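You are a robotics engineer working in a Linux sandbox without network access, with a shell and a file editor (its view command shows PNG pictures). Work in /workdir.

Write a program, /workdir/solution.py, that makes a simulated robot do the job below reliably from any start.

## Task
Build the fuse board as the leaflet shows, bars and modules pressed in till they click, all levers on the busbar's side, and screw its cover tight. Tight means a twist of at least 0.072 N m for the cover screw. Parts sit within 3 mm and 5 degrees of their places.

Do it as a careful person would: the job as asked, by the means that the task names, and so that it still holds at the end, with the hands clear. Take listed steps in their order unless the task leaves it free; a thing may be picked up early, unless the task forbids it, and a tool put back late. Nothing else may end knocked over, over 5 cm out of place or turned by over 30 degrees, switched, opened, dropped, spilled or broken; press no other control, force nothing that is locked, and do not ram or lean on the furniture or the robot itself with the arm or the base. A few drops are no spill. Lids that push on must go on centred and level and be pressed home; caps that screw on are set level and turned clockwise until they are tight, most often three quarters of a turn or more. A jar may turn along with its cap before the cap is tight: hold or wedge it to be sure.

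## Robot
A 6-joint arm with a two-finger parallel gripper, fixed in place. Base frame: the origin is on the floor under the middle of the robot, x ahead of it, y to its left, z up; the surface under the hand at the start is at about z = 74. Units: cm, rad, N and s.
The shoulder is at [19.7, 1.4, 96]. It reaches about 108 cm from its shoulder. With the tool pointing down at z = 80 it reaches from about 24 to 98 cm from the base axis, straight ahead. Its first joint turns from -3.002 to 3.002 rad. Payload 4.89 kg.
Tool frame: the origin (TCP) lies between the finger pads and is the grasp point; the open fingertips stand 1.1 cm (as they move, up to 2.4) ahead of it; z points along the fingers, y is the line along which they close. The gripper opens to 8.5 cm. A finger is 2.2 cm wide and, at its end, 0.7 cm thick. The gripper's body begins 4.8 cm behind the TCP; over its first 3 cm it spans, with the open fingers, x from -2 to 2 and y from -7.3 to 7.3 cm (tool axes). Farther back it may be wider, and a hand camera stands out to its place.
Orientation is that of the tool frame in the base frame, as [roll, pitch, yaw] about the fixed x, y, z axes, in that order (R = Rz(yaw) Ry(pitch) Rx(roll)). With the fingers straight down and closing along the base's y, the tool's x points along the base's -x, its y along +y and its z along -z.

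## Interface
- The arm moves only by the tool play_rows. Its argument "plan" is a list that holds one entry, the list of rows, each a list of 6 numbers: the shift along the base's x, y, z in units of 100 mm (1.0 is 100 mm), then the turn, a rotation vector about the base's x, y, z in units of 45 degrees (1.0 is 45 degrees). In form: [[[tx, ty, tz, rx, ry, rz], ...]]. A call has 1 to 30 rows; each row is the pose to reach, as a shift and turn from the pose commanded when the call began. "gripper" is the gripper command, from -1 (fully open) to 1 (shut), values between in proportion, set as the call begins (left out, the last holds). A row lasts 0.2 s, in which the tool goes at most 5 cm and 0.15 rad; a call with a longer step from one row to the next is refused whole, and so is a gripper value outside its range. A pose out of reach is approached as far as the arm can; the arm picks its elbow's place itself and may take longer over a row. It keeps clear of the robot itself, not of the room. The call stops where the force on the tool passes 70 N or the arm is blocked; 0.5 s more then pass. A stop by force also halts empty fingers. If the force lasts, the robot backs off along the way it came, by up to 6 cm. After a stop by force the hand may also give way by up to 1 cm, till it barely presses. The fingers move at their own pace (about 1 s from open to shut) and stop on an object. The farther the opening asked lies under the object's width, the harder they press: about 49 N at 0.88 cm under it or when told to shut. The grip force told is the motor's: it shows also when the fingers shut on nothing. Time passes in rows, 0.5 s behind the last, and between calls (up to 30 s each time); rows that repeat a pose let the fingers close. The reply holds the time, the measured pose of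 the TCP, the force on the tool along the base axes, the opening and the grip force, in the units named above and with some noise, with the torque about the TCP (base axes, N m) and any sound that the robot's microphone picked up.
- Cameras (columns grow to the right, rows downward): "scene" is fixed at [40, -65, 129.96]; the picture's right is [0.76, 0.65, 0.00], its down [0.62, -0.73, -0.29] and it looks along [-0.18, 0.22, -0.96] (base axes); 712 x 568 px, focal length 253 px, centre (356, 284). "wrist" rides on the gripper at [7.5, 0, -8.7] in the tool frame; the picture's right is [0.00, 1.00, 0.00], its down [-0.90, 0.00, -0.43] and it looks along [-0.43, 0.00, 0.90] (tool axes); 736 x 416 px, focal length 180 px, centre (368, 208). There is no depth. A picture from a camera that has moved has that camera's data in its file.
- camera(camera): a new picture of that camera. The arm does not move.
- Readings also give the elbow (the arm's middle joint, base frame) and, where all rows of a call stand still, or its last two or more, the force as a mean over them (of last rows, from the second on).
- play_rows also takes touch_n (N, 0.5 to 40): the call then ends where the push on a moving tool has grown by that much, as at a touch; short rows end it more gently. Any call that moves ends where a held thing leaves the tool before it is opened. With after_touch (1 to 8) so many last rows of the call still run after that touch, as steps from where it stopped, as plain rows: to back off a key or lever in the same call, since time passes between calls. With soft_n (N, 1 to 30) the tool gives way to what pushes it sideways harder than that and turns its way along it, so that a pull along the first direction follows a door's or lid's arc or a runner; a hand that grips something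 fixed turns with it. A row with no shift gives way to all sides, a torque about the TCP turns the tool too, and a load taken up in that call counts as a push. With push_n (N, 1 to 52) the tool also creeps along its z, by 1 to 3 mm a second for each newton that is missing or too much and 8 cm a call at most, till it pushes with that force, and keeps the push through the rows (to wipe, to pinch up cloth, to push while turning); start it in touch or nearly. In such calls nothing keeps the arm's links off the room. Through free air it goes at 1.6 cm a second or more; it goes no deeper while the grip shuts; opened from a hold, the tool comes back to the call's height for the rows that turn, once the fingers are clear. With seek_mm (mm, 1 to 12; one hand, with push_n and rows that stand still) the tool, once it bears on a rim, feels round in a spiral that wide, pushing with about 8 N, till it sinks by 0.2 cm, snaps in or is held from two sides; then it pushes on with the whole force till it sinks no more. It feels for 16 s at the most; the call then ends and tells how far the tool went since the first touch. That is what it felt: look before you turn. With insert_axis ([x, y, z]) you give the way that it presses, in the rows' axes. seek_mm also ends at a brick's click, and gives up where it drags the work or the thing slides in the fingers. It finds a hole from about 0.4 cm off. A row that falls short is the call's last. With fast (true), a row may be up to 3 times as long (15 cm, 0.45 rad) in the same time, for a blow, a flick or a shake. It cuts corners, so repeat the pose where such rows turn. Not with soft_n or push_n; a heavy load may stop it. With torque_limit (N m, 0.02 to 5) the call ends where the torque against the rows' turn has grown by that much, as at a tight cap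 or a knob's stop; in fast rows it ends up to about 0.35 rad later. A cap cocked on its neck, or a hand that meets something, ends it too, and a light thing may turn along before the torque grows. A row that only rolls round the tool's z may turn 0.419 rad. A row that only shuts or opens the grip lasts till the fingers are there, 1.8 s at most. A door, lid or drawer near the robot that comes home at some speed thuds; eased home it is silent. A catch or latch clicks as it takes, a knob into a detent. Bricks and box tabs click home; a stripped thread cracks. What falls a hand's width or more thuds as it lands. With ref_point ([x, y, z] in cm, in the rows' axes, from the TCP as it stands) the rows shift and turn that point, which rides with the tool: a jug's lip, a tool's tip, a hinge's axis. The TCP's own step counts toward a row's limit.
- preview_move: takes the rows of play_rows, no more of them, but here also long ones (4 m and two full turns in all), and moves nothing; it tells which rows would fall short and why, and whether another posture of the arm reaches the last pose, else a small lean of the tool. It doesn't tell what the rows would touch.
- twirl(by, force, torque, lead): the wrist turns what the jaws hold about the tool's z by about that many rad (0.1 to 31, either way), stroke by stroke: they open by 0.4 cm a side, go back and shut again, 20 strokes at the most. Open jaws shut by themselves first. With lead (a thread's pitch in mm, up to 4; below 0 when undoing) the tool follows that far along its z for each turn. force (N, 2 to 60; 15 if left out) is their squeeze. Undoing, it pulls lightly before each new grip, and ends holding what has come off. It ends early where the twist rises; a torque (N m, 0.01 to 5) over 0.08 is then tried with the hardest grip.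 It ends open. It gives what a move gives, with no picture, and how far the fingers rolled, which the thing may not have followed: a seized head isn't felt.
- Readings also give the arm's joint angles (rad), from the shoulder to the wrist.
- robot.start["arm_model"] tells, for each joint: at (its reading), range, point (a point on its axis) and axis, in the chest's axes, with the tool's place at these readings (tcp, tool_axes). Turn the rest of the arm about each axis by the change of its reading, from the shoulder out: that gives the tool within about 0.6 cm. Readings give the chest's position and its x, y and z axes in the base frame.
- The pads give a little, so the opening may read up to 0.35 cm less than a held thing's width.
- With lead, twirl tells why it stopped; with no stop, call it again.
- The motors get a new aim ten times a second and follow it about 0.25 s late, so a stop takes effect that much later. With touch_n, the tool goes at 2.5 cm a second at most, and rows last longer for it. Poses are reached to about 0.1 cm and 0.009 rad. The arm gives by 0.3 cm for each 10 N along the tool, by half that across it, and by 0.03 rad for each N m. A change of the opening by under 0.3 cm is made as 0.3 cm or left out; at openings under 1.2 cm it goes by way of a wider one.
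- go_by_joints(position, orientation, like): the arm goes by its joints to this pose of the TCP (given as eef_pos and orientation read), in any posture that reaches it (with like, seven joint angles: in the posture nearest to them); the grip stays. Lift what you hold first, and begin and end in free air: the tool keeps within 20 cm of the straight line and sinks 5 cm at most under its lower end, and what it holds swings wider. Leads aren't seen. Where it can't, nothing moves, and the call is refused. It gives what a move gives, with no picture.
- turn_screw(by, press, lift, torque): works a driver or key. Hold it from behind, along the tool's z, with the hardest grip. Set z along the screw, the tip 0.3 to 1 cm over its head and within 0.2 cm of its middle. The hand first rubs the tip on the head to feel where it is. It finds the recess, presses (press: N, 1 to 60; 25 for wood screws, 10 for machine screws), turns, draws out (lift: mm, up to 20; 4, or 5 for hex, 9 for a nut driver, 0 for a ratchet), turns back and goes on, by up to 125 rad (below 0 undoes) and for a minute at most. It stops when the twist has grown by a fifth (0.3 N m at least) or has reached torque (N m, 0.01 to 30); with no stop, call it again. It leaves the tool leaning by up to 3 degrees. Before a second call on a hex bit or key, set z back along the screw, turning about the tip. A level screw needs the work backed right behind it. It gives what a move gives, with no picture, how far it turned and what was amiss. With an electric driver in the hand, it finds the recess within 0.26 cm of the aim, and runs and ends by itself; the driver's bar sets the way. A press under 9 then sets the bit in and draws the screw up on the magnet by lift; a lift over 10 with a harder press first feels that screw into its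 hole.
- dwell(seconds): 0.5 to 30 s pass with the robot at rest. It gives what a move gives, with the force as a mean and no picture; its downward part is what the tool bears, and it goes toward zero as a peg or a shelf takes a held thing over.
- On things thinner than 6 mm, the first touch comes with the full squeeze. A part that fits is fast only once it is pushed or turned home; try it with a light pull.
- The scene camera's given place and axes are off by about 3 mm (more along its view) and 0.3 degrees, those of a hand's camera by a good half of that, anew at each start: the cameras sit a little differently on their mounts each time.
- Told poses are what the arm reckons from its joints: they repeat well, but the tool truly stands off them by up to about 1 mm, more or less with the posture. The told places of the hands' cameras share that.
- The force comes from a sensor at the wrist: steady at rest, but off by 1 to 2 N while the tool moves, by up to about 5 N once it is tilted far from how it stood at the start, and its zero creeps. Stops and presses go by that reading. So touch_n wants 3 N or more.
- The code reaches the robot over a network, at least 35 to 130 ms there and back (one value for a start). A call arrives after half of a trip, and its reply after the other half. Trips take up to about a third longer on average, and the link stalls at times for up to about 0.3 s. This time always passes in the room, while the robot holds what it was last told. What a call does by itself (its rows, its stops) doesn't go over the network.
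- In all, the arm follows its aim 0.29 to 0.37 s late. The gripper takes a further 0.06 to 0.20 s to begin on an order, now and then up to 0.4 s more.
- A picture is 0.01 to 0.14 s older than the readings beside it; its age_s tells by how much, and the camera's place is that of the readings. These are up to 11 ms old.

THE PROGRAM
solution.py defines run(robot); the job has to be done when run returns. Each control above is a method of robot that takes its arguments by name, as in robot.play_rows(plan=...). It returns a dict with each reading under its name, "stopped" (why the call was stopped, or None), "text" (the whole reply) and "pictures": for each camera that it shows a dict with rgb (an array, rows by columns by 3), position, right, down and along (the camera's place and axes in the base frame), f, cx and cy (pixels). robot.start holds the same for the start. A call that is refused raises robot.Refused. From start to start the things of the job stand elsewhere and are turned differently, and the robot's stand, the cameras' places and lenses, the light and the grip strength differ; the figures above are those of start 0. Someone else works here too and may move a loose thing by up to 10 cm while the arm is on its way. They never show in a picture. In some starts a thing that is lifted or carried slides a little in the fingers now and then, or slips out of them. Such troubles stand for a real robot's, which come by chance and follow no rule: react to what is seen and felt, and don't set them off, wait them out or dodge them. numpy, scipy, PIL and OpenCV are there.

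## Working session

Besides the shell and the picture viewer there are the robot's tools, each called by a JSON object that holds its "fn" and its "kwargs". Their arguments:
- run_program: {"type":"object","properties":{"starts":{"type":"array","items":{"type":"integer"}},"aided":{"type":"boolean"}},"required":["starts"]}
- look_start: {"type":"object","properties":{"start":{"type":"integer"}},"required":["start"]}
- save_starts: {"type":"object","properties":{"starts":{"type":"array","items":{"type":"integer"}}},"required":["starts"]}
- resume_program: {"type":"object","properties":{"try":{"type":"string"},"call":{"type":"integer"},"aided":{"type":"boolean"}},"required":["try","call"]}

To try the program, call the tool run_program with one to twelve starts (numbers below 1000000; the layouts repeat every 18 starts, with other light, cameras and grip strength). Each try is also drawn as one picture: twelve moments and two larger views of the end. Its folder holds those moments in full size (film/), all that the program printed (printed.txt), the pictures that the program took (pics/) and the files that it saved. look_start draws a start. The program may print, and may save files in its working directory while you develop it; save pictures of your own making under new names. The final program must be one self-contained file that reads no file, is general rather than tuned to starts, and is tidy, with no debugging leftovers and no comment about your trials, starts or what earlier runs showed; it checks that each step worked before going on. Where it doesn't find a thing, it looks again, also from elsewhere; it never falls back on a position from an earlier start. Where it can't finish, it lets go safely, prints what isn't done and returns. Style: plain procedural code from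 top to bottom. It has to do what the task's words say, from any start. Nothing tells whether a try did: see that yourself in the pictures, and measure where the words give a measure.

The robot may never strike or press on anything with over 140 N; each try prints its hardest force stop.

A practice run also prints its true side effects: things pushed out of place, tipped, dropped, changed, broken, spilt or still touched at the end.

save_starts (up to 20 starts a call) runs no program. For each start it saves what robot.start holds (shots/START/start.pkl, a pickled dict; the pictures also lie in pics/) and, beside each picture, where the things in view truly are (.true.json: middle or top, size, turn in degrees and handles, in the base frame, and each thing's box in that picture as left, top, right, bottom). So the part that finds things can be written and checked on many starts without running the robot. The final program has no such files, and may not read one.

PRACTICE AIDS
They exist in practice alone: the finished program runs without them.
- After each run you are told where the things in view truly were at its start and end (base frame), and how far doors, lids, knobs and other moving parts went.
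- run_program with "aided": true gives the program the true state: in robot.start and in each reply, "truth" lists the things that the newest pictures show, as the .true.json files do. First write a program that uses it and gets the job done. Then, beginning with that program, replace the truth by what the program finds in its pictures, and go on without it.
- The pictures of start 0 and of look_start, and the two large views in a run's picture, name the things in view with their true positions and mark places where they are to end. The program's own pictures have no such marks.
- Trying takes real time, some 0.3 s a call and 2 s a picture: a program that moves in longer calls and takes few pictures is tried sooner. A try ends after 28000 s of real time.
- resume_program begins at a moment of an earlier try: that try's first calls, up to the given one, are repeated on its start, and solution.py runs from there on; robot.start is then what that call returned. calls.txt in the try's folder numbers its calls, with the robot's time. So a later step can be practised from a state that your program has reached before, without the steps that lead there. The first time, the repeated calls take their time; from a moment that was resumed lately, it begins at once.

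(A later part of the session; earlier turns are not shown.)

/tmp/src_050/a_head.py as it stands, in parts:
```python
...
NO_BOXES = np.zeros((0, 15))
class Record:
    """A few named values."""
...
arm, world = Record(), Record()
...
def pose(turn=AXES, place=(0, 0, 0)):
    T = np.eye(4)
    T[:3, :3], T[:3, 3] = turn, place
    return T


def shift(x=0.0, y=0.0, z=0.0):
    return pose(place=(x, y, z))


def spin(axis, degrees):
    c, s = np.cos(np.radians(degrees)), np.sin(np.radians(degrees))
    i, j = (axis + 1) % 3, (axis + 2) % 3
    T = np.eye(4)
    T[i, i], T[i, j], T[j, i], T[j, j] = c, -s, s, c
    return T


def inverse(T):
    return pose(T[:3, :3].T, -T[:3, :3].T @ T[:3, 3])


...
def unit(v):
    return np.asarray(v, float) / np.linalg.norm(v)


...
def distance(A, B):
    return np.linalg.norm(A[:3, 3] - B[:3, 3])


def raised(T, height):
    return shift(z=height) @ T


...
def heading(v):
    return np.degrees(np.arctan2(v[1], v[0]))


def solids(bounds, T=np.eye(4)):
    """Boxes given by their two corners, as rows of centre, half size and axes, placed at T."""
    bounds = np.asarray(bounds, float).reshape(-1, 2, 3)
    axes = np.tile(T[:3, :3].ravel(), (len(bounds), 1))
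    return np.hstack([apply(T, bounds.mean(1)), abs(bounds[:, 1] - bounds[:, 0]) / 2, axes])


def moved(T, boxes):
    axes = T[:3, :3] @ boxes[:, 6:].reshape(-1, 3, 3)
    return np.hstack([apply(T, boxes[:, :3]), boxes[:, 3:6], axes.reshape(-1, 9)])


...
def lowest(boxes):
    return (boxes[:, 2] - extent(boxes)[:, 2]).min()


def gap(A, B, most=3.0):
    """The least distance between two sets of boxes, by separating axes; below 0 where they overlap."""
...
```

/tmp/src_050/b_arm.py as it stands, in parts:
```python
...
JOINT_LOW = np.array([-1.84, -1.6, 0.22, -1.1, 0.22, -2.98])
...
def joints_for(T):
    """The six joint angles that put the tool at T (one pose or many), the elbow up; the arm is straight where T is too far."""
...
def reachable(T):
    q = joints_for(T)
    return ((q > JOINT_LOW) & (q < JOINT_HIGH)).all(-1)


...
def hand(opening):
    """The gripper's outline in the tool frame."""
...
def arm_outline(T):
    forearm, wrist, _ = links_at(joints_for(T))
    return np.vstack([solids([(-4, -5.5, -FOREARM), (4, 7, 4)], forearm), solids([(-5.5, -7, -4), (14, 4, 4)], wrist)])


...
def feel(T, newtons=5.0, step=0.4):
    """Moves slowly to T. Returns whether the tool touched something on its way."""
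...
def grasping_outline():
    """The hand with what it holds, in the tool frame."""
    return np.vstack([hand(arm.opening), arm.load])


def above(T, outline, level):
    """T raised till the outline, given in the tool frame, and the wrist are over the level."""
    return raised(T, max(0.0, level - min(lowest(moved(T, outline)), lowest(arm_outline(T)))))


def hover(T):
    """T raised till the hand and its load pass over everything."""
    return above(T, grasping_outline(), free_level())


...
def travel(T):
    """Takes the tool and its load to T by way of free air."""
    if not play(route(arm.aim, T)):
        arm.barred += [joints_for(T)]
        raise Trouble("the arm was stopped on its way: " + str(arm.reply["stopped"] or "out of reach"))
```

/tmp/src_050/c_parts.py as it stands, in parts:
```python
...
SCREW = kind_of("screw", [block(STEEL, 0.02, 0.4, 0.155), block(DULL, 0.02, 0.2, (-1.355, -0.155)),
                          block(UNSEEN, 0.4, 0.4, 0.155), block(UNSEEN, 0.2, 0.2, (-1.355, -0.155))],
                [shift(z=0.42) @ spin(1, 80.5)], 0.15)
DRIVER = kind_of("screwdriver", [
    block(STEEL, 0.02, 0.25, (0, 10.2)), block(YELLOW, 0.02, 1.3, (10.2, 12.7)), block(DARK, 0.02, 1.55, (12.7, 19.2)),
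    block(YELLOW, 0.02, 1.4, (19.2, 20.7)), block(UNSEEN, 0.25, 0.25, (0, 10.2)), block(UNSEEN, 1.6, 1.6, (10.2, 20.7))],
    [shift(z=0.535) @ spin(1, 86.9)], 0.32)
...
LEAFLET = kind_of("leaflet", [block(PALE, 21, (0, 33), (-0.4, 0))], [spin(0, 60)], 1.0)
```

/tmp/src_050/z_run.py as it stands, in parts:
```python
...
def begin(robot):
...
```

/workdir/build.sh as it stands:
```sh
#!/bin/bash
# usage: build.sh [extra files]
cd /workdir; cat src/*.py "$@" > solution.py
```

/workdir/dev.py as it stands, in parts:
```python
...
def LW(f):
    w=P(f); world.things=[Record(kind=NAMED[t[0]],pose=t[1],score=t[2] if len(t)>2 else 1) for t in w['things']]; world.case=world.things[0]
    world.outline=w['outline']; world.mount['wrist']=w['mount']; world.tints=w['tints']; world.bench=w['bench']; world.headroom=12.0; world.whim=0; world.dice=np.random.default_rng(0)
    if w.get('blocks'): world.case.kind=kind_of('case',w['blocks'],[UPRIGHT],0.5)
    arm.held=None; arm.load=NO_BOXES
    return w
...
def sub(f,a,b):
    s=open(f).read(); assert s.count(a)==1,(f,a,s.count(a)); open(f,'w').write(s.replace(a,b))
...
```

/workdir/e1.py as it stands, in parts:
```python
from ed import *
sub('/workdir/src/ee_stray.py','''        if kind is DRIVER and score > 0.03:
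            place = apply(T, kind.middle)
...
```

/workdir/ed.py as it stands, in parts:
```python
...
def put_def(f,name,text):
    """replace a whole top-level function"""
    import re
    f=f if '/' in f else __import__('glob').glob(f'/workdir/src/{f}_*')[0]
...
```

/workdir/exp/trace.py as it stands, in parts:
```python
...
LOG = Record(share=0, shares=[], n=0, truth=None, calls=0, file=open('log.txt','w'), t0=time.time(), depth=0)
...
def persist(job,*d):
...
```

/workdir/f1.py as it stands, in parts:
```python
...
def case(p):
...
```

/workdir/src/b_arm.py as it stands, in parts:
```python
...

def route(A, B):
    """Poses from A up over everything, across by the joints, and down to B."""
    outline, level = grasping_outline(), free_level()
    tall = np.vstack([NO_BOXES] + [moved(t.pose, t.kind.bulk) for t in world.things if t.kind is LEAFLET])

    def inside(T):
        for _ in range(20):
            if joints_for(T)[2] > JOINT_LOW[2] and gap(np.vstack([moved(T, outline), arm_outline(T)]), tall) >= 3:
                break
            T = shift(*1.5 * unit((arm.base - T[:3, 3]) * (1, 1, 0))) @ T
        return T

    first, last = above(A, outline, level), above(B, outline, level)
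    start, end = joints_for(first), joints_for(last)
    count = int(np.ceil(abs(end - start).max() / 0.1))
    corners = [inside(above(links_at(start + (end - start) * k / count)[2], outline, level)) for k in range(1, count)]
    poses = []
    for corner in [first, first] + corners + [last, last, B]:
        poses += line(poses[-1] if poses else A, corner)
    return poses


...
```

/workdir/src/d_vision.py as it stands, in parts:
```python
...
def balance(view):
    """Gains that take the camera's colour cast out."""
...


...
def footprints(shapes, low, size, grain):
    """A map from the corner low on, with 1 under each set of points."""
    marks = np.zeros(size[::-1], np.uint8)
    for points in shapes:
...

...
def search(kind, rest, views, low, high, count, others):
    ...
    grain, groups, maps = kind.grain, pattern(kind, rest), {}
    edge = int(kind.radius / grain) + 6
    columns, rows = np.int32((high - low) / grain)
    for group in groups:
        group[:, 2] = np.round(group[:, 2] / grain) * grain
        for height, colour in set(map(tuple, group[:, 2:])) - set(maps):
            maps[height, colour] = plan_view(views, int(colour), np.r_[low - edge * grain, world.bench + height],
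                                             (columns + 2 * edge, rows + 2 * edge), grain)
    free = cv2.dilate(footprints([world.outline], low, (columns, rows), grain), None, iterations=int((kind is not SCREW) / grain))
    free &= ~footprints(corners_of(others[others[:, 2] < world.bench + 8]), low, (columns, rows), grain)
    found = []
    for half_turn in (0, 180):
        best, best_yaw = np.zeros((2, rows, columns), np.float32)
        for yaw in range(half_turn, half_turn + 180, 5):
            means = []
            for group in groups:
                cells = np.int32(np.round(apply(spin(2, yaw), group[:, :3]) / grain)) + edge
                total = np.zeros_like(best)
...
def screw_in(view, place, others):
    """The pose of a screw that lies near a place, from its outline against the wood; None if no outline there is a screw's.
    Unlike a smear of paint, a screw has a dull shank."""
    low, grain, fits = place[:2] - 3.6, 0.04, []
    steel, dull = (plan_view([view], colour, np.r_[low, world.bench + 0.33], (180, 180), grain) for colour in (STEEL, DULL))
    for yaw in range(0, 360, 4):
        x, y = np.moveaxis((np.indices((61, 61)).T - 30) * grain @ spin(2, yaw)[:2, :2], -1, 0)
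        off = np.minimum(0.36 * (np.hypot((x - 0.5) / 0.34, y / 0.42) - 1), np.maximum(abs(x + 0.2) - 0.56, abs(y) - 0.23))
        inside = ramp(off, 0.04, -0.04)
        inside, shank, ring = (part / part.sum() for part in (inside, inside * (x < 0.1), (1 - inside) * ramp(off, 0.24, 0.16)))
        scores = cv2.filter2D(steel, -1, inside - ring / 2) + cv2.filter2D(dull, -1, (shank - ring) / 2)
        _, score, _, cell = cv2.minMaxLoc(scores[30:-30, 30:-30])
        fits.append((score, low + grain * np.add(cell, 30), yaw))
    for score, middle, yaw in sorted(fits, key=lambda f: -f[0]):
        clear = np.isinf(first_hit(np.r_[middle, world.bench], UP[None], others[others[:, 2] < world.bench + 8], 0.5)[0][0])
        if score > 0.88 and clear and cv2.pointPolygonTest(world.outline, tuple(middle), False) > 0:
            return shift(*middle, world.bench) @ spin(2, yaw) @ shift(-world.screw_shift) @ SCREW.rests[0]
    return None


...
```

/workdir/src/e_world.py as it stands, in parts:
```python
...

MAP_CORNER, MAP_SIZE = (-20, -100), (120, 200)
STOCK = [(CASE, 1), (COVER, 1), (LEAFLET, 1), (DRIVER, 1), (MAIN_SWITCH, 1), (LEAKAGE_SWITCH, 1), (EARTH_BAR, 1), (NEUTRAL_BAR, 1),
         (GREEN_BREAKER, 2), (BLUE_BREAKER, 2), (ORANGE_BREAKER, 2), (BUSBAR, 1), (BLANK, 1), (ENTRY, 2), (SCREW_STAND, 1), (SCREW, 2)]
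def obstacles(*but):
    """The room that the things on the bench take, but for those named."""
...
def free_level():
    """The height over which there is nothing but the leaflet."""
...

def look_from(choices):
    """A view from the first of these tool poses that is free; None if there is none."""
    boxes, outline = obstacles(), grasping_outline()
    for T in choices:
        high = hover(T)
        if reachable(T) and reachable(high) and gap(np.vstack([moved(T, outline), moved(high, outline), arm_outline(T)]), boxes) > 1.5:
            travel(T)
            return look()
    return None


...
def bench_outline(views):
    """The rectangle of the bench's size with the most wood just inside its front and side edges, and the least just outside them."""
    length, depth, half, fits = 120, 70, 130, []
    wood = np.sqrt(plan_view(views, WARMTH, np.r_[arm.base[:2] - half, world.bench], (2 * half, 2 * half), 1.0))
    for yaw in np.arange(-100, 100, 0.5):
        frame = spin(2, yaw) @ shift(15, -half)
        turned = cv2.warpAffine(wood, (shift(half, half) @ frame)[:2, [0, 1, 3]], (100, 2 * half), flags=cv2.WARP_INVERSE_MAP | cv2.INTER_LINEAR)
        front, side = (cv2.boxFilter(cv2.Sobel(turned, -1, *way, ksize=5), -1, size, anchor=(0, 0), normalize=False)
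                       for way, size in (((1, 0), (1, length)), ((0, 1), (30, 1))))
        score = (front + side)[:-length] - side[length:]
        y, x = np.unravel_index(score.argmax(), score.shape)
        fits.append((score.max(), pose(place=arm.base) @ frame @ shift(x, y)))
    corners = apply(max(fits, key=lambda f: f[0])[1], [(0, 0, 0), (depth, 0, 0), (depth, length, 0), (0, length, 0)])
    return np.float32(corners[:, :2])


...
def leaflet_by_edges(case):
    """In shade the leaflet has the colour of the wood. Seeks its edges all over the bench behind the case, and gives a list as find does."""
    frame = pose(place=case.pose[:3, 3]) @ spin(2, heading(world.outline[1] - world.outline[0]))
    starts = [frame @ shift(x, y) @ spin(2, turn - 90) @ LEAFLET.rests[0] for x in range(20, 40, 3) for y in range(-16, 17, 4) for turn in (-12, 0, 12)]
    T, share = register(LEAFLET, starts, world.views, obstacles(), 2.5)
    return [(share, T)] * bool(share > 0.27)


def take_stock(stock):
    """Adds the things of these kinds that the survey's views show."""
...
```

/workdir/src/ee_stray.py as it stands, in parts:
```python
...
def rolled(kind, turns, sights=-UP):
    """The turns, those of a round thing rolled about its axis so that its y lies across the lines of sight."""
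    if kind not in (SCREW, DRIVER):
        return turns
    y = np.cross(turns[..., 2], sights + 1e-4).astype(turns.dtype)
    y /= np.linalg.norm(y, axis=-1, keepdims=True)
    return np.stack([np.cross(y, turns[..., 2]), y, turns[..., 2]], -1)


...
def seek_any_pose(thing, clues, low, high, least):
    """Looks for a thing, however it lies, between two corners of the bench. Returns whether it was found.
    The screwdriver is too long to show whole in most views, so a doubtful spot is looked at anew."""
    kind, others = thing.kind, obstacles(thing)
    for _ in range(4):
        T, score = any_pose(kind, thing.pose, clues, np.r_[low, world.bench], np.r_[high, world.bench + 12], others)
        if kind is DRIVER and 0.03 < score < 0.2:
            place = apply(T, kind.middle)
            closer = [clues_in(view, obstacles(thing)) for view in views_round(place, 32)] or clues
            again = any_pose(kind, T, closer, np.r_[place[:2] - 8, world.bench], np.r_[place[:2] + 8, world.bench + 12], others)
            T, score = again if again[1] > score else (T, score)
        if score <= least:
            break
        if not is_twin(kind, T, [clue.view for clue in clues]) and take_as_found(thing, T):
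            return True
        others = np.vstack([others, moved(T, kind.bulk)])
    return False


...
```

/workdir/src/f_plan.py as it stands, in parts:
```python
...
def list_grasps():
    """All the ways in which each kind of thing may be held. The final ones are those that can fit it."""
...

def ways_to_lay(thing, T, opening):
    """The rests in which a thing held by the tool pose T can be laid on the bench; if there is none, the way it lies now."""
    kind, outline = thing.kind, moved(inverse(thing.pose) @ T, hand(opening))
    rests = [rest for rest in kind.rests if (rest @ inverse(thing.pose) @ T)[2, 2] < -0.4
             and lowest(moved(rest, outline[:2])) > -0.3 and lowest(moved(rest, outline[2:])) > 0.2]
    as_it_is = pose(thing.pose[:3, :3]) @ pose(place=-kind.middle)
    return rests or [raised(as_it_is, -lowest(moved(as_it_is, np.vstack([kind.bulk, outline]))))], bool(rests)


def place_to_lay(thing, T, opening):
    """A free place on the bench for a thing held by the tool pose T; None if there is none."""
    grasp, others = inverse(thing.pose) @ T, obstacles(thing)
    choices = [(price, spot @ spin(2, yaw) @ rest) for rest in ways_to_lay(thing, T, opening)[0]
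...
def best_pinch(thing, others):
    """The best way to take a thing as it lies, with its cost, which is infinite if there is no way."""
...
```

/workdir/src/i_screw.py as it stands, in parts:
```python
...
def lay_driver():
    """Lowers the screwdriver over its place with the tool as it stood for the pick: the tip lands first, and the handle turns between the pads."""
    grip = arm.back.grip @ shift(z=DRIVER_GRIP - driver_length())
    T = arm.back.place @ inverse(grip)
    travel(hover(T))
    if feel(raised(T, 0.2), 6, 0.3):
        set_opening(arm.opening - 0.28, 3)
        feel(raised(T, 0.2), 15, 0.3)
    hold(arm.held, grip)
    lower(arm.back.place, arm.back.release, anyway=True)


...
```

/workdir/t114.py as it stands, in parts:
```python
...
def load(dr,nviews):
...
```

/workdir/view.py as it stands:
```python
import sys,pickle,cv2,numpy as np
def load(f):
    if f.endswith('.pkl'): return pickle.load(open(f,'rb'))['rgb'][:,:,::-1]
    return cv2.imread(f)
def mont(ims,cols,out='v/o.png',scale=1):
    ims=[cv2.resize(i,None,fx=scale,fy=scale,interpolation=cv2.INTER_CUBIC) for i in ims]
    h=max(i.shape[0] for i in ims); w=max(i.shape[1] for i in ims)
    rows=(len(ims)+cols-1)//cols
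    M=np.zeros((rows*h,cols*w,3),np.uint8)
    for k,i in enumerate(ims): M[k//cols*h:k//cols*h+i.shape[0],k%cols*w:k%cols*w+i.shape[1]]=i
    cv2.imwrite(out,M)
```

```bash
cd /workdir && for s in 150 156; do echo == $s; cat runs/052_start$s/printed.txt | cut -c1-120; n=$(grep "set_screw DONE" runs/052_start$s/log.txt | sed -n 2p | awk '{print $1}'); ./lg 052_start$s $n 9999 125 | grep -v "album\|touch\|swivel tip\|refit\| grip \[" | head -44; done;  ./lg 052_start158 1731 9999 125 | grep -v "album\|touch\|swivel tip\|refit\| grip \["; grep -h "70 N" runs/052_start158/log.txt | cut -c1-100
```

```text
== 150
Trouble: the busbar slipped.
Trouble: the fingers missed the neutral bar.
Trouble: the earth bar slipped.
Trouble: the screwdriver is sliding out of the fingers.
Trouble: the arm was stopped on its way: out of reach.
Trouble: the arm was stopped on its way: out of reach.
Trouble: the arm was stopped on its way: out of reach.
Trouble: the screwdriver is sliding out of the fingers.
Trouble: the screwdriver slipped.
The fuse board is built, its cover is screwed tight, and the screwdriver is back in its place.
1170 head_height 0.75
1170 set_screw DONE screw t 2791 real 2961 cpu 176 mem 493
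1183 confirm screwdriver True view 199 [ 65.55 -19.72 74.54] yaw 41.9 up [-1. 0. 0.05] 
1183 plan screwdriver last True w 3.26 back [-0.52 0. 0.86] open 4.9/4.9 to [ 51.56 -46.8 84.7 ] yaw 39.5 up [0. 0. 1.] q [-1
1194 pick screwdriver w 3.35 grip 66.1
1212 find_tip tip [ 8.42 -0.07 15.9 ] lean 30.2 len 16.73 w 3.35 view 201
1236 find_tip tip [ 1.000e-02 -1.000e-01 1.797e+01] lean 0.0 len 16.52 w 3.2 view 201
1241 screw turned 14.591 twist -0.02 tip [11.69 -0.32 8.58] None real 3285
1245 screw turned 0.524 twist 0.00 tip [11.7 -0.32 8.65] None real 3382
1248 . [ 47.03 -59.36 100.27] F [ 0.59 -0.93 1.66] w 3.2 the bit has found no recess []
1248 screw turned 0.873 twist 0.01 tip [11.48 0.09 8.3 ] the bit has found no recess real 3507
1275 find_tip tip [ 0.51 0.03 18.43] lean 1.7 len 16.99 w 3.2 view 202
1299 find_tip tip [ 0.14 0.15 18.41] lean 0.5 len 16.97 w 3.2 view 202
1304 screw turned 6.336 twist -0.02 tip [11.98 -0.14 8.48] None real 3811
1307 screw turned 13.544 twist -0.01 tip [11.96 -0.16 8.48] None real 3918
1312 . [ 46.5 -59.46 100.38] F [ 0.6 -1.1 1.5] w 3.2 the twist has grown []
1312 screw turned 1.623 twist -0.24 tip [11.79 -0.14 7.97] the twist has grown real 3974
1320 drive done
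1337 find_tip tip [ 0.18 0.08 18.62] lean 0.6 len 17.17 w 3.2 view 203
1344 screw turned 6.824 twist -0.01 tip [-11.44 -0.97 8.13] None real 4173
1349 . [ 65.51 -44.89 100.76] F [ 0.7 -1.5 -1.6] w 3.2 the bit has found no recess []
1349 screw turned 1.92 twist -0.03 tip [-11.9 0.71 8.14] the bit has found no recess real 4230
1378 find_tip tip [ 0.27 0.11 18.85] lean 0.9 len 17.41 w 3.2 view 204
1378 swivel TROUBLE the screwdriver is sliding out of the fingers
1378 drive TROUBLE the screwdriver is sliding out of the fingers
1378 tighten TROUBLE the screwdriver is sliding out of the fingers
1380 . [77.85 -8.59 96.88] F [ 0.8 -3.6 -2. ] w 3.2 None []
1382 . [77.85 -8.38 97.01] F [ 1.4 -3.3 -2.1] w 3.2 None []
1384 . [77.93 -8.33 96.97] F [ 1.8 -3.9 -2.2] w 3.2 None []
1397 confirm screwdriver True view 207 [ 65.57 -19.25 74.54] yaw 40.4 up [-1. 0. 0.05] 
1397 find_again screwdriver True astray False [-38.5 -19.4 1.1] tilt 87
1397 recover done
1409 head_height 0.72
1409 set_screw DONE screw t 3865 real 4383 cpu 187 mem 493
1411 confirm screwdriver True view 210 [ 65.56 -19.29 74.54] yaw 40.0 up [-1. 0. 0.05] 
1411 plan screwdriver last False w 3.26 back [-1. 0. 0.] open 4.9/4.9 to [86.31 -9.68 74.54] yaw -135.0 up [-1. 0. 0.05] q [-
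1421 pick screwdriver w 3.31 grip 63.9
1434 confirm screwdriver True view 213 [86.47 -9.4 74.54] yaw -134.8 up [-1. 0. 0.05] 
1434 plan screwdriver last True w 3.26 back [-0.52 0. 0.86] open 4.9/4.9 to [ 60.19 -57.27 84.7 ] yaw 39.5 up [0. 0. 1.] q [-
1446 pick screwdriver w 3.24 grip 68.9
1467 find_tip tip [ 8.17 -0.02 15.88] lean 29.5 len 16.58 w 3.2 view 215
1487 find_tip tip [ 0.43 0.07 17.92] lean 1.5 len 16.47 w 3.2 view 215
1506 find_tip tip [ 0.22 0.04 17.93] lean 0.8 len 16.47 w 3.2 view 215
1511 screw turned 8.063 twist -0.02 tip [-11.5 -0.03 9.04] None real 4765
== 156
Trouble: the fingers missed the neutral bar.
Trouble: the arm was stopped on its way: out of reach.
Trouble: the arm was stopped on its way: out of reach.
Trouble: the arm was stopped on its way: out of reach.
Trouble: the arm was stopped on its way: out of reach.
The fuse board is built, its cover is screwed tight, and the screwdriver is back in its place.
1106 head_height 0.82
1106 set_screw DONE screw t 2518 real 2747 cpu 160 mem 470
1119 confirm screwdriver True view 191 [ 67.79 -24.66 74.54] yaw 45.4 up [-1. 0. 0.05] 
1119 plan screwdriver last True w 3.26 back [-0.52 0. 0.86] open 4.2/4.9 to [ 60.19 -46.77 84.7 ] yaw 49.7 up [0. 0. 1.] q [-
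1129 pick screwdriver w 3.36 grip 42.9
1147 find_tip tip [ 8.59 0.05 15.92] lean 30.7 len 16.83 w 3.36 view 193
1166 find_tip tip [ 0.02 -0.02 18.02] lean 0.1 len 16.57 w 3.27 view 193
1172 screw turned 12.357 twist 0.01 tip [11.69 0.15 8.58] None real 3055
1175 screw turned 15.481 twist 0.02 tip [11.66 0.21 8.38] None real 3159
1179 . [ 72.85 -42.34 99.78] F [-1.6 0.6 0.1] w 3.24 the twist has grown []
1179 screw turned 10.297 twist -0.24 tip [11.6 0.11 7.76] the twist has grown real 3245
1187 drive done
1206 find_tip tip [ 0.12 -0.05 17.98] lean 0.4 len 16.54 w 3.21 view 194
1211 screw turned 14.085 twist 0.02 tip [-11.71 0.09 8.56] None real 3432
1214 screw turned 12.339 twist 0.02 tip [-11.75 0.16 8.55] None real 3512
1219 . [ 57.65 -60. 99.7 ] F [-1.7 1. -0.2] w 3.21 the twist has grown []
1219 screw turned 11.641 twist -0.21 tip [-11.66 -0.1 7.72] the twist has grown real 3602
1225 drive done
1227 . [ 79.35 -13.01 96.39] F [ 0. 2. -0.9] w 3.21 None []
1227 tighten TROUBLE the arm was stopped on its way: out of reach
1229 . [ 79.62 -12.56 96.24] F [-0.6 1.9 -0.9] w 3.21 None []
1231 . [ 79.67 -12.56 96.27] F [-0.6 1.6 -0.6] w 3.21 None []
1233 . [ 79.68 -12.43 96.3 ] F [ 0.1 2.1 -1.7] w 3.21 None []
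1247 confirm screwdriver True view 197 [ 68.46 -23.93 74.54] yaw 46.0 up [-1. 0. 0.05] 
1247 find_again screwdriver True astray False [33.1 14.6 1.1] tilt 87
1247 recover done
1255 head_height 0.35
1261 head_height 0.34
1261 tighten DONE t 3259 real 3694 cpu 168 mem 472
1263 confirm screwdriver True view 199 [ 68.35 -24.01 74.54] yaw 45.9 up [-1. 0. 0.05] 
1263 put_back DONE t 3264 real 3699 cpu 168 mem 472
1731 screw turned 15.481 twist -0.01 tip [-11.7 -0.02 8.53] None real 5128
1736 screw turned 10.751 twist -0.02 tip [-11.81 -0.05 8.63] None real 5237
1741 . [ 73.2 -42.3 100.21] F [-0.3 2.1 3. ] w 3.21 the twist has grown []
1741 screw turned 9.861 twist -0.23 tip [-11.75 -0.02 7.95] the twist has grown real 5311
1749 drive done
1770 head_height 0.32
1776 head_height 0.31
1776 tighten DONE t 4782 real 5399 cpu 201 mem 534
1778 confirm screwdriver True view 252 [ 52.67 -42.05 74.54] yaw -125.8 up [-1. 0. 0.05] 
1780 confirm screwdriver True view 253 [ 52.66 -42.05 74.54] yaw -125.9 up [-1. 0. 0.05] 
1780 plan screwdriver last True w 3.26 back [-1. 0. 0.] open 4.9/4.2 to [69.46 -8.34 74.52] yaw 44.3 up [-1. 0. 0.05] q [-0.2
1790 . [ 43.99 -54.09 78.92] F [-0.9 2.7 5.8] w 2.31 stopped in row 5: the force on the tool passed its limit at 70 N (the re
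1790 pick TROUBLE the screwdriver slipped
1790 put_back TROUBLE the screwdriver slipped
1801 confirm screwdriver True view 257 [ 52.23 -42.14 74.54] yaw -125.7 up [-1. 0. 0.05] 
1801 find_again screwdriver True astray False [ 1.5 25.1 1.1] tilt 87
1801 recover done
1803 confirm screwdriver True view 258 [ 52.15 -42.22 74.54] yaw -125.7 up [-1. 0. 0.05] 
1805 confirm screwdriver True view 259 [ 52.26 -42.11 74.54] yaw -125.7 up [-1. 0. 0.05] 
1805 plan screwdriver last True w 3.26 back [-1. 0. 0.] open 4.9/4.2 to [69.46 -8.34 74.52] yaw 44.3 up [-1. 0. 0.05] q [-0.2
1816 pick screwdriver w 3.33 grip 62.6
1829 confirm screwdriver True view 262 [69.48 -8.2 74.54] yaw 44.4 up [-1. 0. 0.05] 
1829 put_back DONE t 4902 real 5498 cpu 203 mem 534
 914         . [ 42.71 -52.92  82.99] F [-1.2  1.2  0.7] w 4.71 stopped in row 5: the force on the t
1790         . [ 43.99 -54.09  78.92] F [-0.9  2.7  5.8] w 2.31 stopped in row 5: the force on the t
```

```bash
cd /workdir && ./lg 052_start158 895 935 200 | grep -v album | head -20; grep -n "^ *\(912\|913\|914\|1788\|1789\|1790\)\b" runs/052_start158/calls.txt | cut -c1-260; grep -n "^ *\(1226\|1227\)\b" runs/052_start156/calls.txt | cut -c1-300; head -c 600 runs/052_start156/calls.txt
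```

```text
 904 confirm blue lever breaker True view 159 [ 42.29 -53.28 74. ] yaw -147.5 up [0. 0. 1.] err [-0.21 0.02 -0.03] tyaw -147.0 tilt 0
 904 plan blue lever breaker last True w 4.44 back [0. 0. 1.] open 6.0/6.0 to [ 66.43 -35.35 76.5 ] yaw 134.3 up [0. 0. 1.] q [-0.7 0.7 1.5 2.1 1.6 0.1]
 907 refit blue lever breaker True 0.79 view 160 moved [ 0.04 -0.03] 0.2 err [-0.17 -0.02 -0.03] tyaw -147.0 tilt 0
 914 . [ 42.71 -52.92 82.99] F [-1.2 1.2 0.7] w 4.71 stopped in row 5: the force on the tool passed its limit at 70 N (the readings are from after the stop); the commanded pose is now the measured one
 914 pick TROUBLE the blue lever breaker slipped
 914 install TROUBLE the blue lever breaker slipped
 925 confirm blue lever breaker True view 163 [ 42.14 -53.12 74. ] yaw -147.7 up [0. 0. 1.] err [-0.16 0.08 -0.03] tyaw -148.0 tilt 0
 925 find_again blue lever breaker True astray False [ 2.5 29.8 3.9] tilt 0
 925 recover done
 929 confirm blue lever breaker True view 165 [ 42.16 -53.13 74. ] yaw -147.6 up [0. 0. 1.] err [-0.14 0.07 -0.03] tyaw -148.0 tilt 0
 929 plan blue lever breaker last True w 4.44 back [0. 0. 1.] open 6.0/6.0 to [ 66.43 -35.32 76.5 ] yaw 134.4 up [0. 0. 1.] q [-0.7 0.7 1.5 2.1 1.6 0.1]
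 932 refit blue lever breaker True 0.77 view 166 moved [ 0. -0.03] 0.3 err [-0.14 0.04 -0.03] tyaw -148.0 tilt 0
912:912 2059.0 s play_rows
913:913 2060.8 s play_rows
914:914 2062.1 s play_rows
1788:1788 4809.1 s play_rows
1789:1789 4811.4 s play_rows
1790:1790 4812.6 s play_rows
1226:1226 3179.5 s play_rows
1227:1227 3180.7 s play_rows
1 5.0 s play_rows
2 5.0 s camera
3 8.2 s play_rows
4 8.2 s camera
5 11.4 s play_rows
6 11.4 s camera
7 16.9 s play_rows
8 16.9 s camera
9 21.5 s play_rows
10 21.5 s camera
11 27.7 s play_rows
12 27.7 s camera
13 34.5 s play_rows
14 41.2 s play_rows
15 42.9 s play_rows
16 42.9 s camera
17 47.6 s play_rows
18 47.7 s camera
19 55.3 s play_rows
20 62.0 s play_rows
21 64.9 s play_rows
22 65.0 s camera
23 67.7 s play_rows
24 67.7 s camera
25 70.5 s play_rows
26 70.5 s camera
27 73.3 s play_rows
28 73.3 s camera
29 76.0 s play_rows
30 76.1 s camera
31 78.9 s play_rows
32 78.9 s camera
33 81.7 s play_
```

```bash
cd /workdir && cat > t117.py <<'E'
from dev import *
list_grasps()
for dr,xy,yaw in (('runs/052_start156',(67.79,-24.66),45.4),('runs/052_start150',(65.55,-19.72),41.9)):
    w=LW(sorted(glob.glob(dr+'/state_*'))[-1]); arm.base=w['base']; home=w['more']['home']
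    for g in DRIVER.grasps:
        if g.final and (home@g.pose)[2,0]>0:
            T=home@g.pose
            for h in (0,6,13,20,22): print(dr[-3:],raised(T,h)[:3,3].round(1),joints_for(raised(T,h)).round(2),reachable(raised(T,h)))
E
python t117.py
```

```text
156 [ 80.4 -12.   76.4] [-0.13  1.37  0.41  1.04  2.29 -0.63] True
156 [ 80.4 -12.   82.4] [-0.13  1.31  0.37  0.95  2.29 -0.63] True
156 [ 80.4 -12.   89.4] [-0.13  1.29  0.23  0.79  2.29 -0.63] True
156 [ 80.4 -12.   96.4] [-0.13  1.32  0.    0.59  2.29 -0.63] False
156 [ 80.4 -12.   98.4] [-0.13  1.29  0.    0.56  2.29 -0.63] False
150 [78.8 -7.7 76.4] [-0.09  1.36  0.41  0.98  2.22 -0.54] True
150 [78.8 -7.7 82.4] [-0.09  1.3   0.37  0.88  2.22 -0.54] True
150 [78.8 -7.7 89.4] [-0.09  1.29  0.22  0.72  2.22 -0.54] True
150 [78.8 -7.7 96.4] [-0.09  1.31  0.    0.52  2.22 -0.54] False
150 [78.8 -7.7 98.4] [-0.09  1.29  0.    0.5   2.22 -0.54] False
```

```bash
cd /workdir && cp -r src /tmp/src_052b && cat > /tmp/e.py <<'E'
from ed import *
E_='/workdir/src/e_world.py'; EE='/workdir/src/ee_stray.py'
put_def('f','ways_to_lay','''
def ways_to_lay(thing, T, opening):
    """The rests in which a thing held by the tool pose T can be laid on the bench, and whether there are any.
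    If not, it is set down as it lies now; a screw, which could stay on its head, is tipped over with the tool."""
    kind, grasp = thing.kind, inverse(thing.pose) @ T
    outline = moved(grasp, hand(opening))
    rests = [rest for rest in kind.rests if (rest @ grasp)[2, 2] < -0.4
             and lowest(moved(rest, outline[:2])) > -0.3 and lowest(moved(rest, outline[2:])) > 0.2]
    tipped = [spin(1, -lean) @ spin(0, 180) @ inverse(grasp) for lean in (62, -28) if kind is SCREW]
    lying = pose(min(tipped + [thing.pose], key=lambda S: abs(S[2, 2]))[:3, :3]) @ pose(place=-kind.middle)
    return rests or [raised(lying, -lowest(moved(lying, np.vstack([kind.bulk, outline]))))], bool(rests)
''')
sub('d',"""    free = cv2.dilate(footprints([world.outline], low, (columns, rows), grain), None, iterations=int((kind is not SCREW) / grain))
""","""    free = footprints([world.outline], low, (columns, rows), grain)
    free = (cv2.erode if kind is SCREW else cv2.dilate)(free, None, iterations=int(1 / grain))
""")
sub('d',"cv2.pointPolygonTest(world.outline, tuple(middle), False) > 0:","cv2.pointPolygonTest(world.outline, tuple(middle), True) > 1.5:")
sub(EE,"sights + 1e-4)","sights + 1e-3 * world.dice.random(3))")
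sub(EE,"""        others = np.vstack([others, moved(T, kind.bulk)])
    return False""","""        others = np.vstack([others, solids([(-2, -2, -2), (2, 2, 2)], T) if kind is SCREW else moved(T, kind.bulk)])
    return False""")
sub('b','''def route(A, B):
    """Poses from A up over everything, across by the joints, and down to B."""
    outline, level = grasping_outline(), free_level()
    tall = np.vstack([NO_BOXES] + [moved(t.pose, t.kind.bulk) for t in world.things if t.kind is LEAFLET])

    def inside(T):
        for _ in range(20):
            if joints_for(T)[2] > JOINT_LOW[2] and gap(np.vstack([moved(T, outline), arm_outline(T)]), tall) >= 3:
                break
            T = shift(*1.5 * unit((arm.base - T[:3, 3]) * (1, 1, 0))) @ T
        return T

''','''def drawn_in(T):
    """T moved towards the robot till the arm reaches it and keeps off the leaflet."""
    leaflet = np.vstack([NO_BOXES] + [moved(t.pose, t.kind.bulk) for t in world.things if t.kind is LEAFLET])
    for _ in range(20):
        if joints_for(T)[2] > JOINT_LOW[2] and gap(np.vstack([moved(T, grasping_outline()), arm_outline(T)]), leaflet) >= 3:
            break
        T = shift(*1.5 * unit((arm.base - T[:3, 3]) * (1, 1, 0))) @ T
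    return T


def route(A, B):
    """Poses from A up over everything, across by the joints, and down to B."""
    outline, level = grasping_outline(), free_level()
''')
sub('b',"corners = [inside(above(","corners = [drawn_in(above(")
sub('i',"""    travel(hover(T))
    if feel(raised(T, 0.2), 6, 0.3):""","""    travel(drawn_in(hover(T)))
    if feel(raised(T, 0.2), 6, 0.3):""")
sub(E_,'''def look_from(choices):
    """A view from the first of these tool poses that is free; None if there is none."""
    boxes, outline = obstacles(), grasping_outline()
''','''def bench_frame(place):
    """A frame at a place, with its x from the bench's front to its back."""
    return pose(place=place) @ spin(2, heading(world.outline[1] - world.outline[0]))


def look_from(choices):
    """A view from the first of these tool poses that is free; None if there is none.
    Other furniture may stand behind and beside the bench, so the hand does not go low there."""
    beyond = [[(BENCH_DEPTH, 0, 0), (99, BENCH_LENGTH, 12)], [(0, -30, 0), (99, 0, 12)], [(0, BENCH_LENGTH, 0), (99, 150, 12)]]
    boxes, outline = np.vstack([obstacles(), solids(beyond, bench_frame(np.r_[world.outline[0], world.bench]))]), grasping_outline()
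''')
sub(E_,"MAP_CORNER, MAP_SIZE = (-20, -100), (120, 200)\n","BENCH_LENGTH, BENCH_DEPTH = 120, 70\nMAP_CORNER, MAP_SIZE = (-20, -100), (120, 200)\n")
sub(E_,"length, depth, half, fits = 120, 70, 130, []","length, depth, half, fits = BENCH_LENGTH, BENCH_DEPTH, 130, []")
sub(E_,"""    frame = pose(place=case.pose[:3, 3]) @ spin(2, heading(world.outline[1] - world.outline[0]))
""","""    frame = bench_frame(case.pose[:3, 3])
""")
E
python /tmp/e.py 2>&1 || (cp /tmp/e.py e_tmp.py && python e_tmp.py; rm e_tmp.py)
cat > t118.py <<'E'
from dev import *
list_grasps()
dr='runs/052_start157'
w=LW(sorted(glob.glob(dr+'/state_*'))[-1]); arm.base=w['base']; arm.opening=8.5
for tilt in (180,170,163):
  for seed in range(2):
    world.dice=np.random.default_rng(seed); world.whim=0.3*seed
    T=shift(57,-53,74.0)@spin(2,30)@spin(1,tilt); T=raised(T,74-lowest(moved(T,SCREW.bulk)))
    t=Record(kind=SCREW,pose=T); g=best_pinch(t,obstacles()); P_=place_to_lay(t,g.tool,g.opening)
    tool=P_@inverse(T)@g.tool
    print(tilt,round(g.cost,1),g.width,'lean',np.degrees(np.arccos(-g.tool[2,2])).round(),'-> screw tilt',np.degrees(np.arccos(P_[2,2])).round(),'h',(P_[2,3]-74).round(2),'tool lean',np.degrees(np.arccos(-tool[2,2])).round(),'cam',tool[2,0].round(2),P_[:2,3].round())
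E
python t118.py
```

```text
180 4.7 0.4 lean 0.0 -> screw tilt 118.0 h 0.85 tool lean 62.0 cam 0.88 [ 60. -30.]
180 4.8 0.4 lean 0.0 -> screw tilt 118.0 h 0.85 tool lean 62.0 cam 0.88 [ 60. -30.]
170 4.7 0.4 lean 0.0 -> screw tilt 128.0 h 0.66 tool lean 62.0 cam 0.88 [ 60. -31.]
170 4.8 0.4 lean 0.0 -> screw tilt 108.0 h 0.94 tool lean 62.0 cam 0.88 [ 60. -30.]
163 4.6 0.4 lean 15.0 -> screw tilt 120.0 h 0.44 tool lean 28.0 cam -0.47 [ 55. -44.]
163 4.7 0.4 lean 15.0 -> screw tilt 86.0 h 1.52 tool lean 62.0 cam 0.88 [ 60. -30.]
```

```bash
cd /workdir && cat > t119.py <<'E'
from t114 import *
list_grasps()
for dr in ['runs/052_start159','runs/052_start154','runs/052_start157','runs/052_start151']:
    load(dr,7); good=world.outline.copy(); L=[t for t in world.things if t.kind is LEAFLET][0]; C=world.things[0]
    t0=time.time()
    o0=bench_outline(world.views[:2]); world.outline=bench_outline(world.views); world.things=[]; take_stock(STOCK[:3])
    print(dr[5:],'bal',balance(world.views[1]).round(2),balance(world.views[1]).dtype,'outline err',abs(o0-good).max().round(1),abs(world.outline-good).max().round(1),[(t.kind.name,round(t.score,2)) for t in world.things],[round(distance(t.pose,L.pose),1) for t in world.things if t.kind is LEAFLET],round(time.time()-t0))
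E
python t119.py; cat exp/lay.py; ls exp
```

```text
052_start159 bal [0.91 1.   1.12] float32 outline err 0.0 0.9 [('case', np.float64(0.32)), ('cover', np.float64(0.49)), ('leaflet', np.float64(0.49))] [np.float64(0.7)] 12
052_start154 bal [0.75 1.   1.26] float32 outline err 0.8 0.8 [('case', np.float64(0.18)), ('cover', np.float64(0.36)), ('leaflet', np.float64(0.44))] [np.float64(0.4)] 3
052_start157 bal [0.91 1.   1.12] float32 outline err 1.2 1.5 [('case', np.float64(0.38)), ('cover', np.float64(0.35)), ('leaflet', np.float64(0.24))] [np.float64(5.2)] 3
052_start151 bal [0.93 1.   1.1 ] float32 outline err 0.0 0.0 [('case', np.float64(0.6)), ('cover', np.float64(0.62)), ('leaflet', np.float64(0.49))] [np.float64(0.5)] 3


traced('lay_driver',lambda r:'done')
def lay_test(k):
    locate(world.case)
    fetch(thing_of(DRIVER), [raised(world.case.pose @ stand, 3) for stand in STANDS], True)
    swivel()
    if k == 1:
        stand_on_cover(raised(arm.aim, -2.5))
        set_opening(arm.opening - 0.28, 3)
        feel(raised(arm.aim, -3.5), 25)
        set_opening(0, 3)
        glide(raised(arm.aim, 4), 0.5)
        swivel()
    LOG.verbose = 1
    set_back()
    LOG.verbose = 0
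    d = thing_of(DRIVER); T = d.pose
    locate(d)
    print('laid', k, 'off', (middle_of(d) - apply(T, DRIVER.middle)).round(1), 'home', round(float(np.linalg.norm(middle_of(d) - apply(world.home, DRIVER.middle))), 1), round(degrees_between(d.pose, world.home)))


def run(robot):
    begin(robot)
    jobs = [(survey,)]
    for step in STEPS[-3:]:
        jobs += [(picture_case,), (set_screw if step.kind is SCREW else install, step)]
    jobs += [(picture_case,), (lay_test, 0), (lay_test, 1), (put_back,)]
    while jobs and persist(*jobs[0]):
        del jobs[0]
    print('left', len(jobs))
LOG.limit = 2400
dbg.py
drops.py
drv.py
e1.py
e10.py
e11.py
e12.py
e13.py
e14.py
e15.py
e16.py
e2.py
e3.py
e4.py
e5.py
e6.py
e7.py
e8.py
e9.py
inject.py
lay.py
lib0.py
lib1.py
r1.py
reach.py
res.py
s1.py
s2.py
s3.py
s4.py
s5.py
s6.py
trace.py
```

```bash
cd /workdir && cat > exp/sv.py <<'E'


def run(robot):
    begin(robot)
    print(persist(survey), len(world.things))
LOG.limit = 900
E
./build.sh exp/trace.py exp/sv.py
```

```text
(no output)
```

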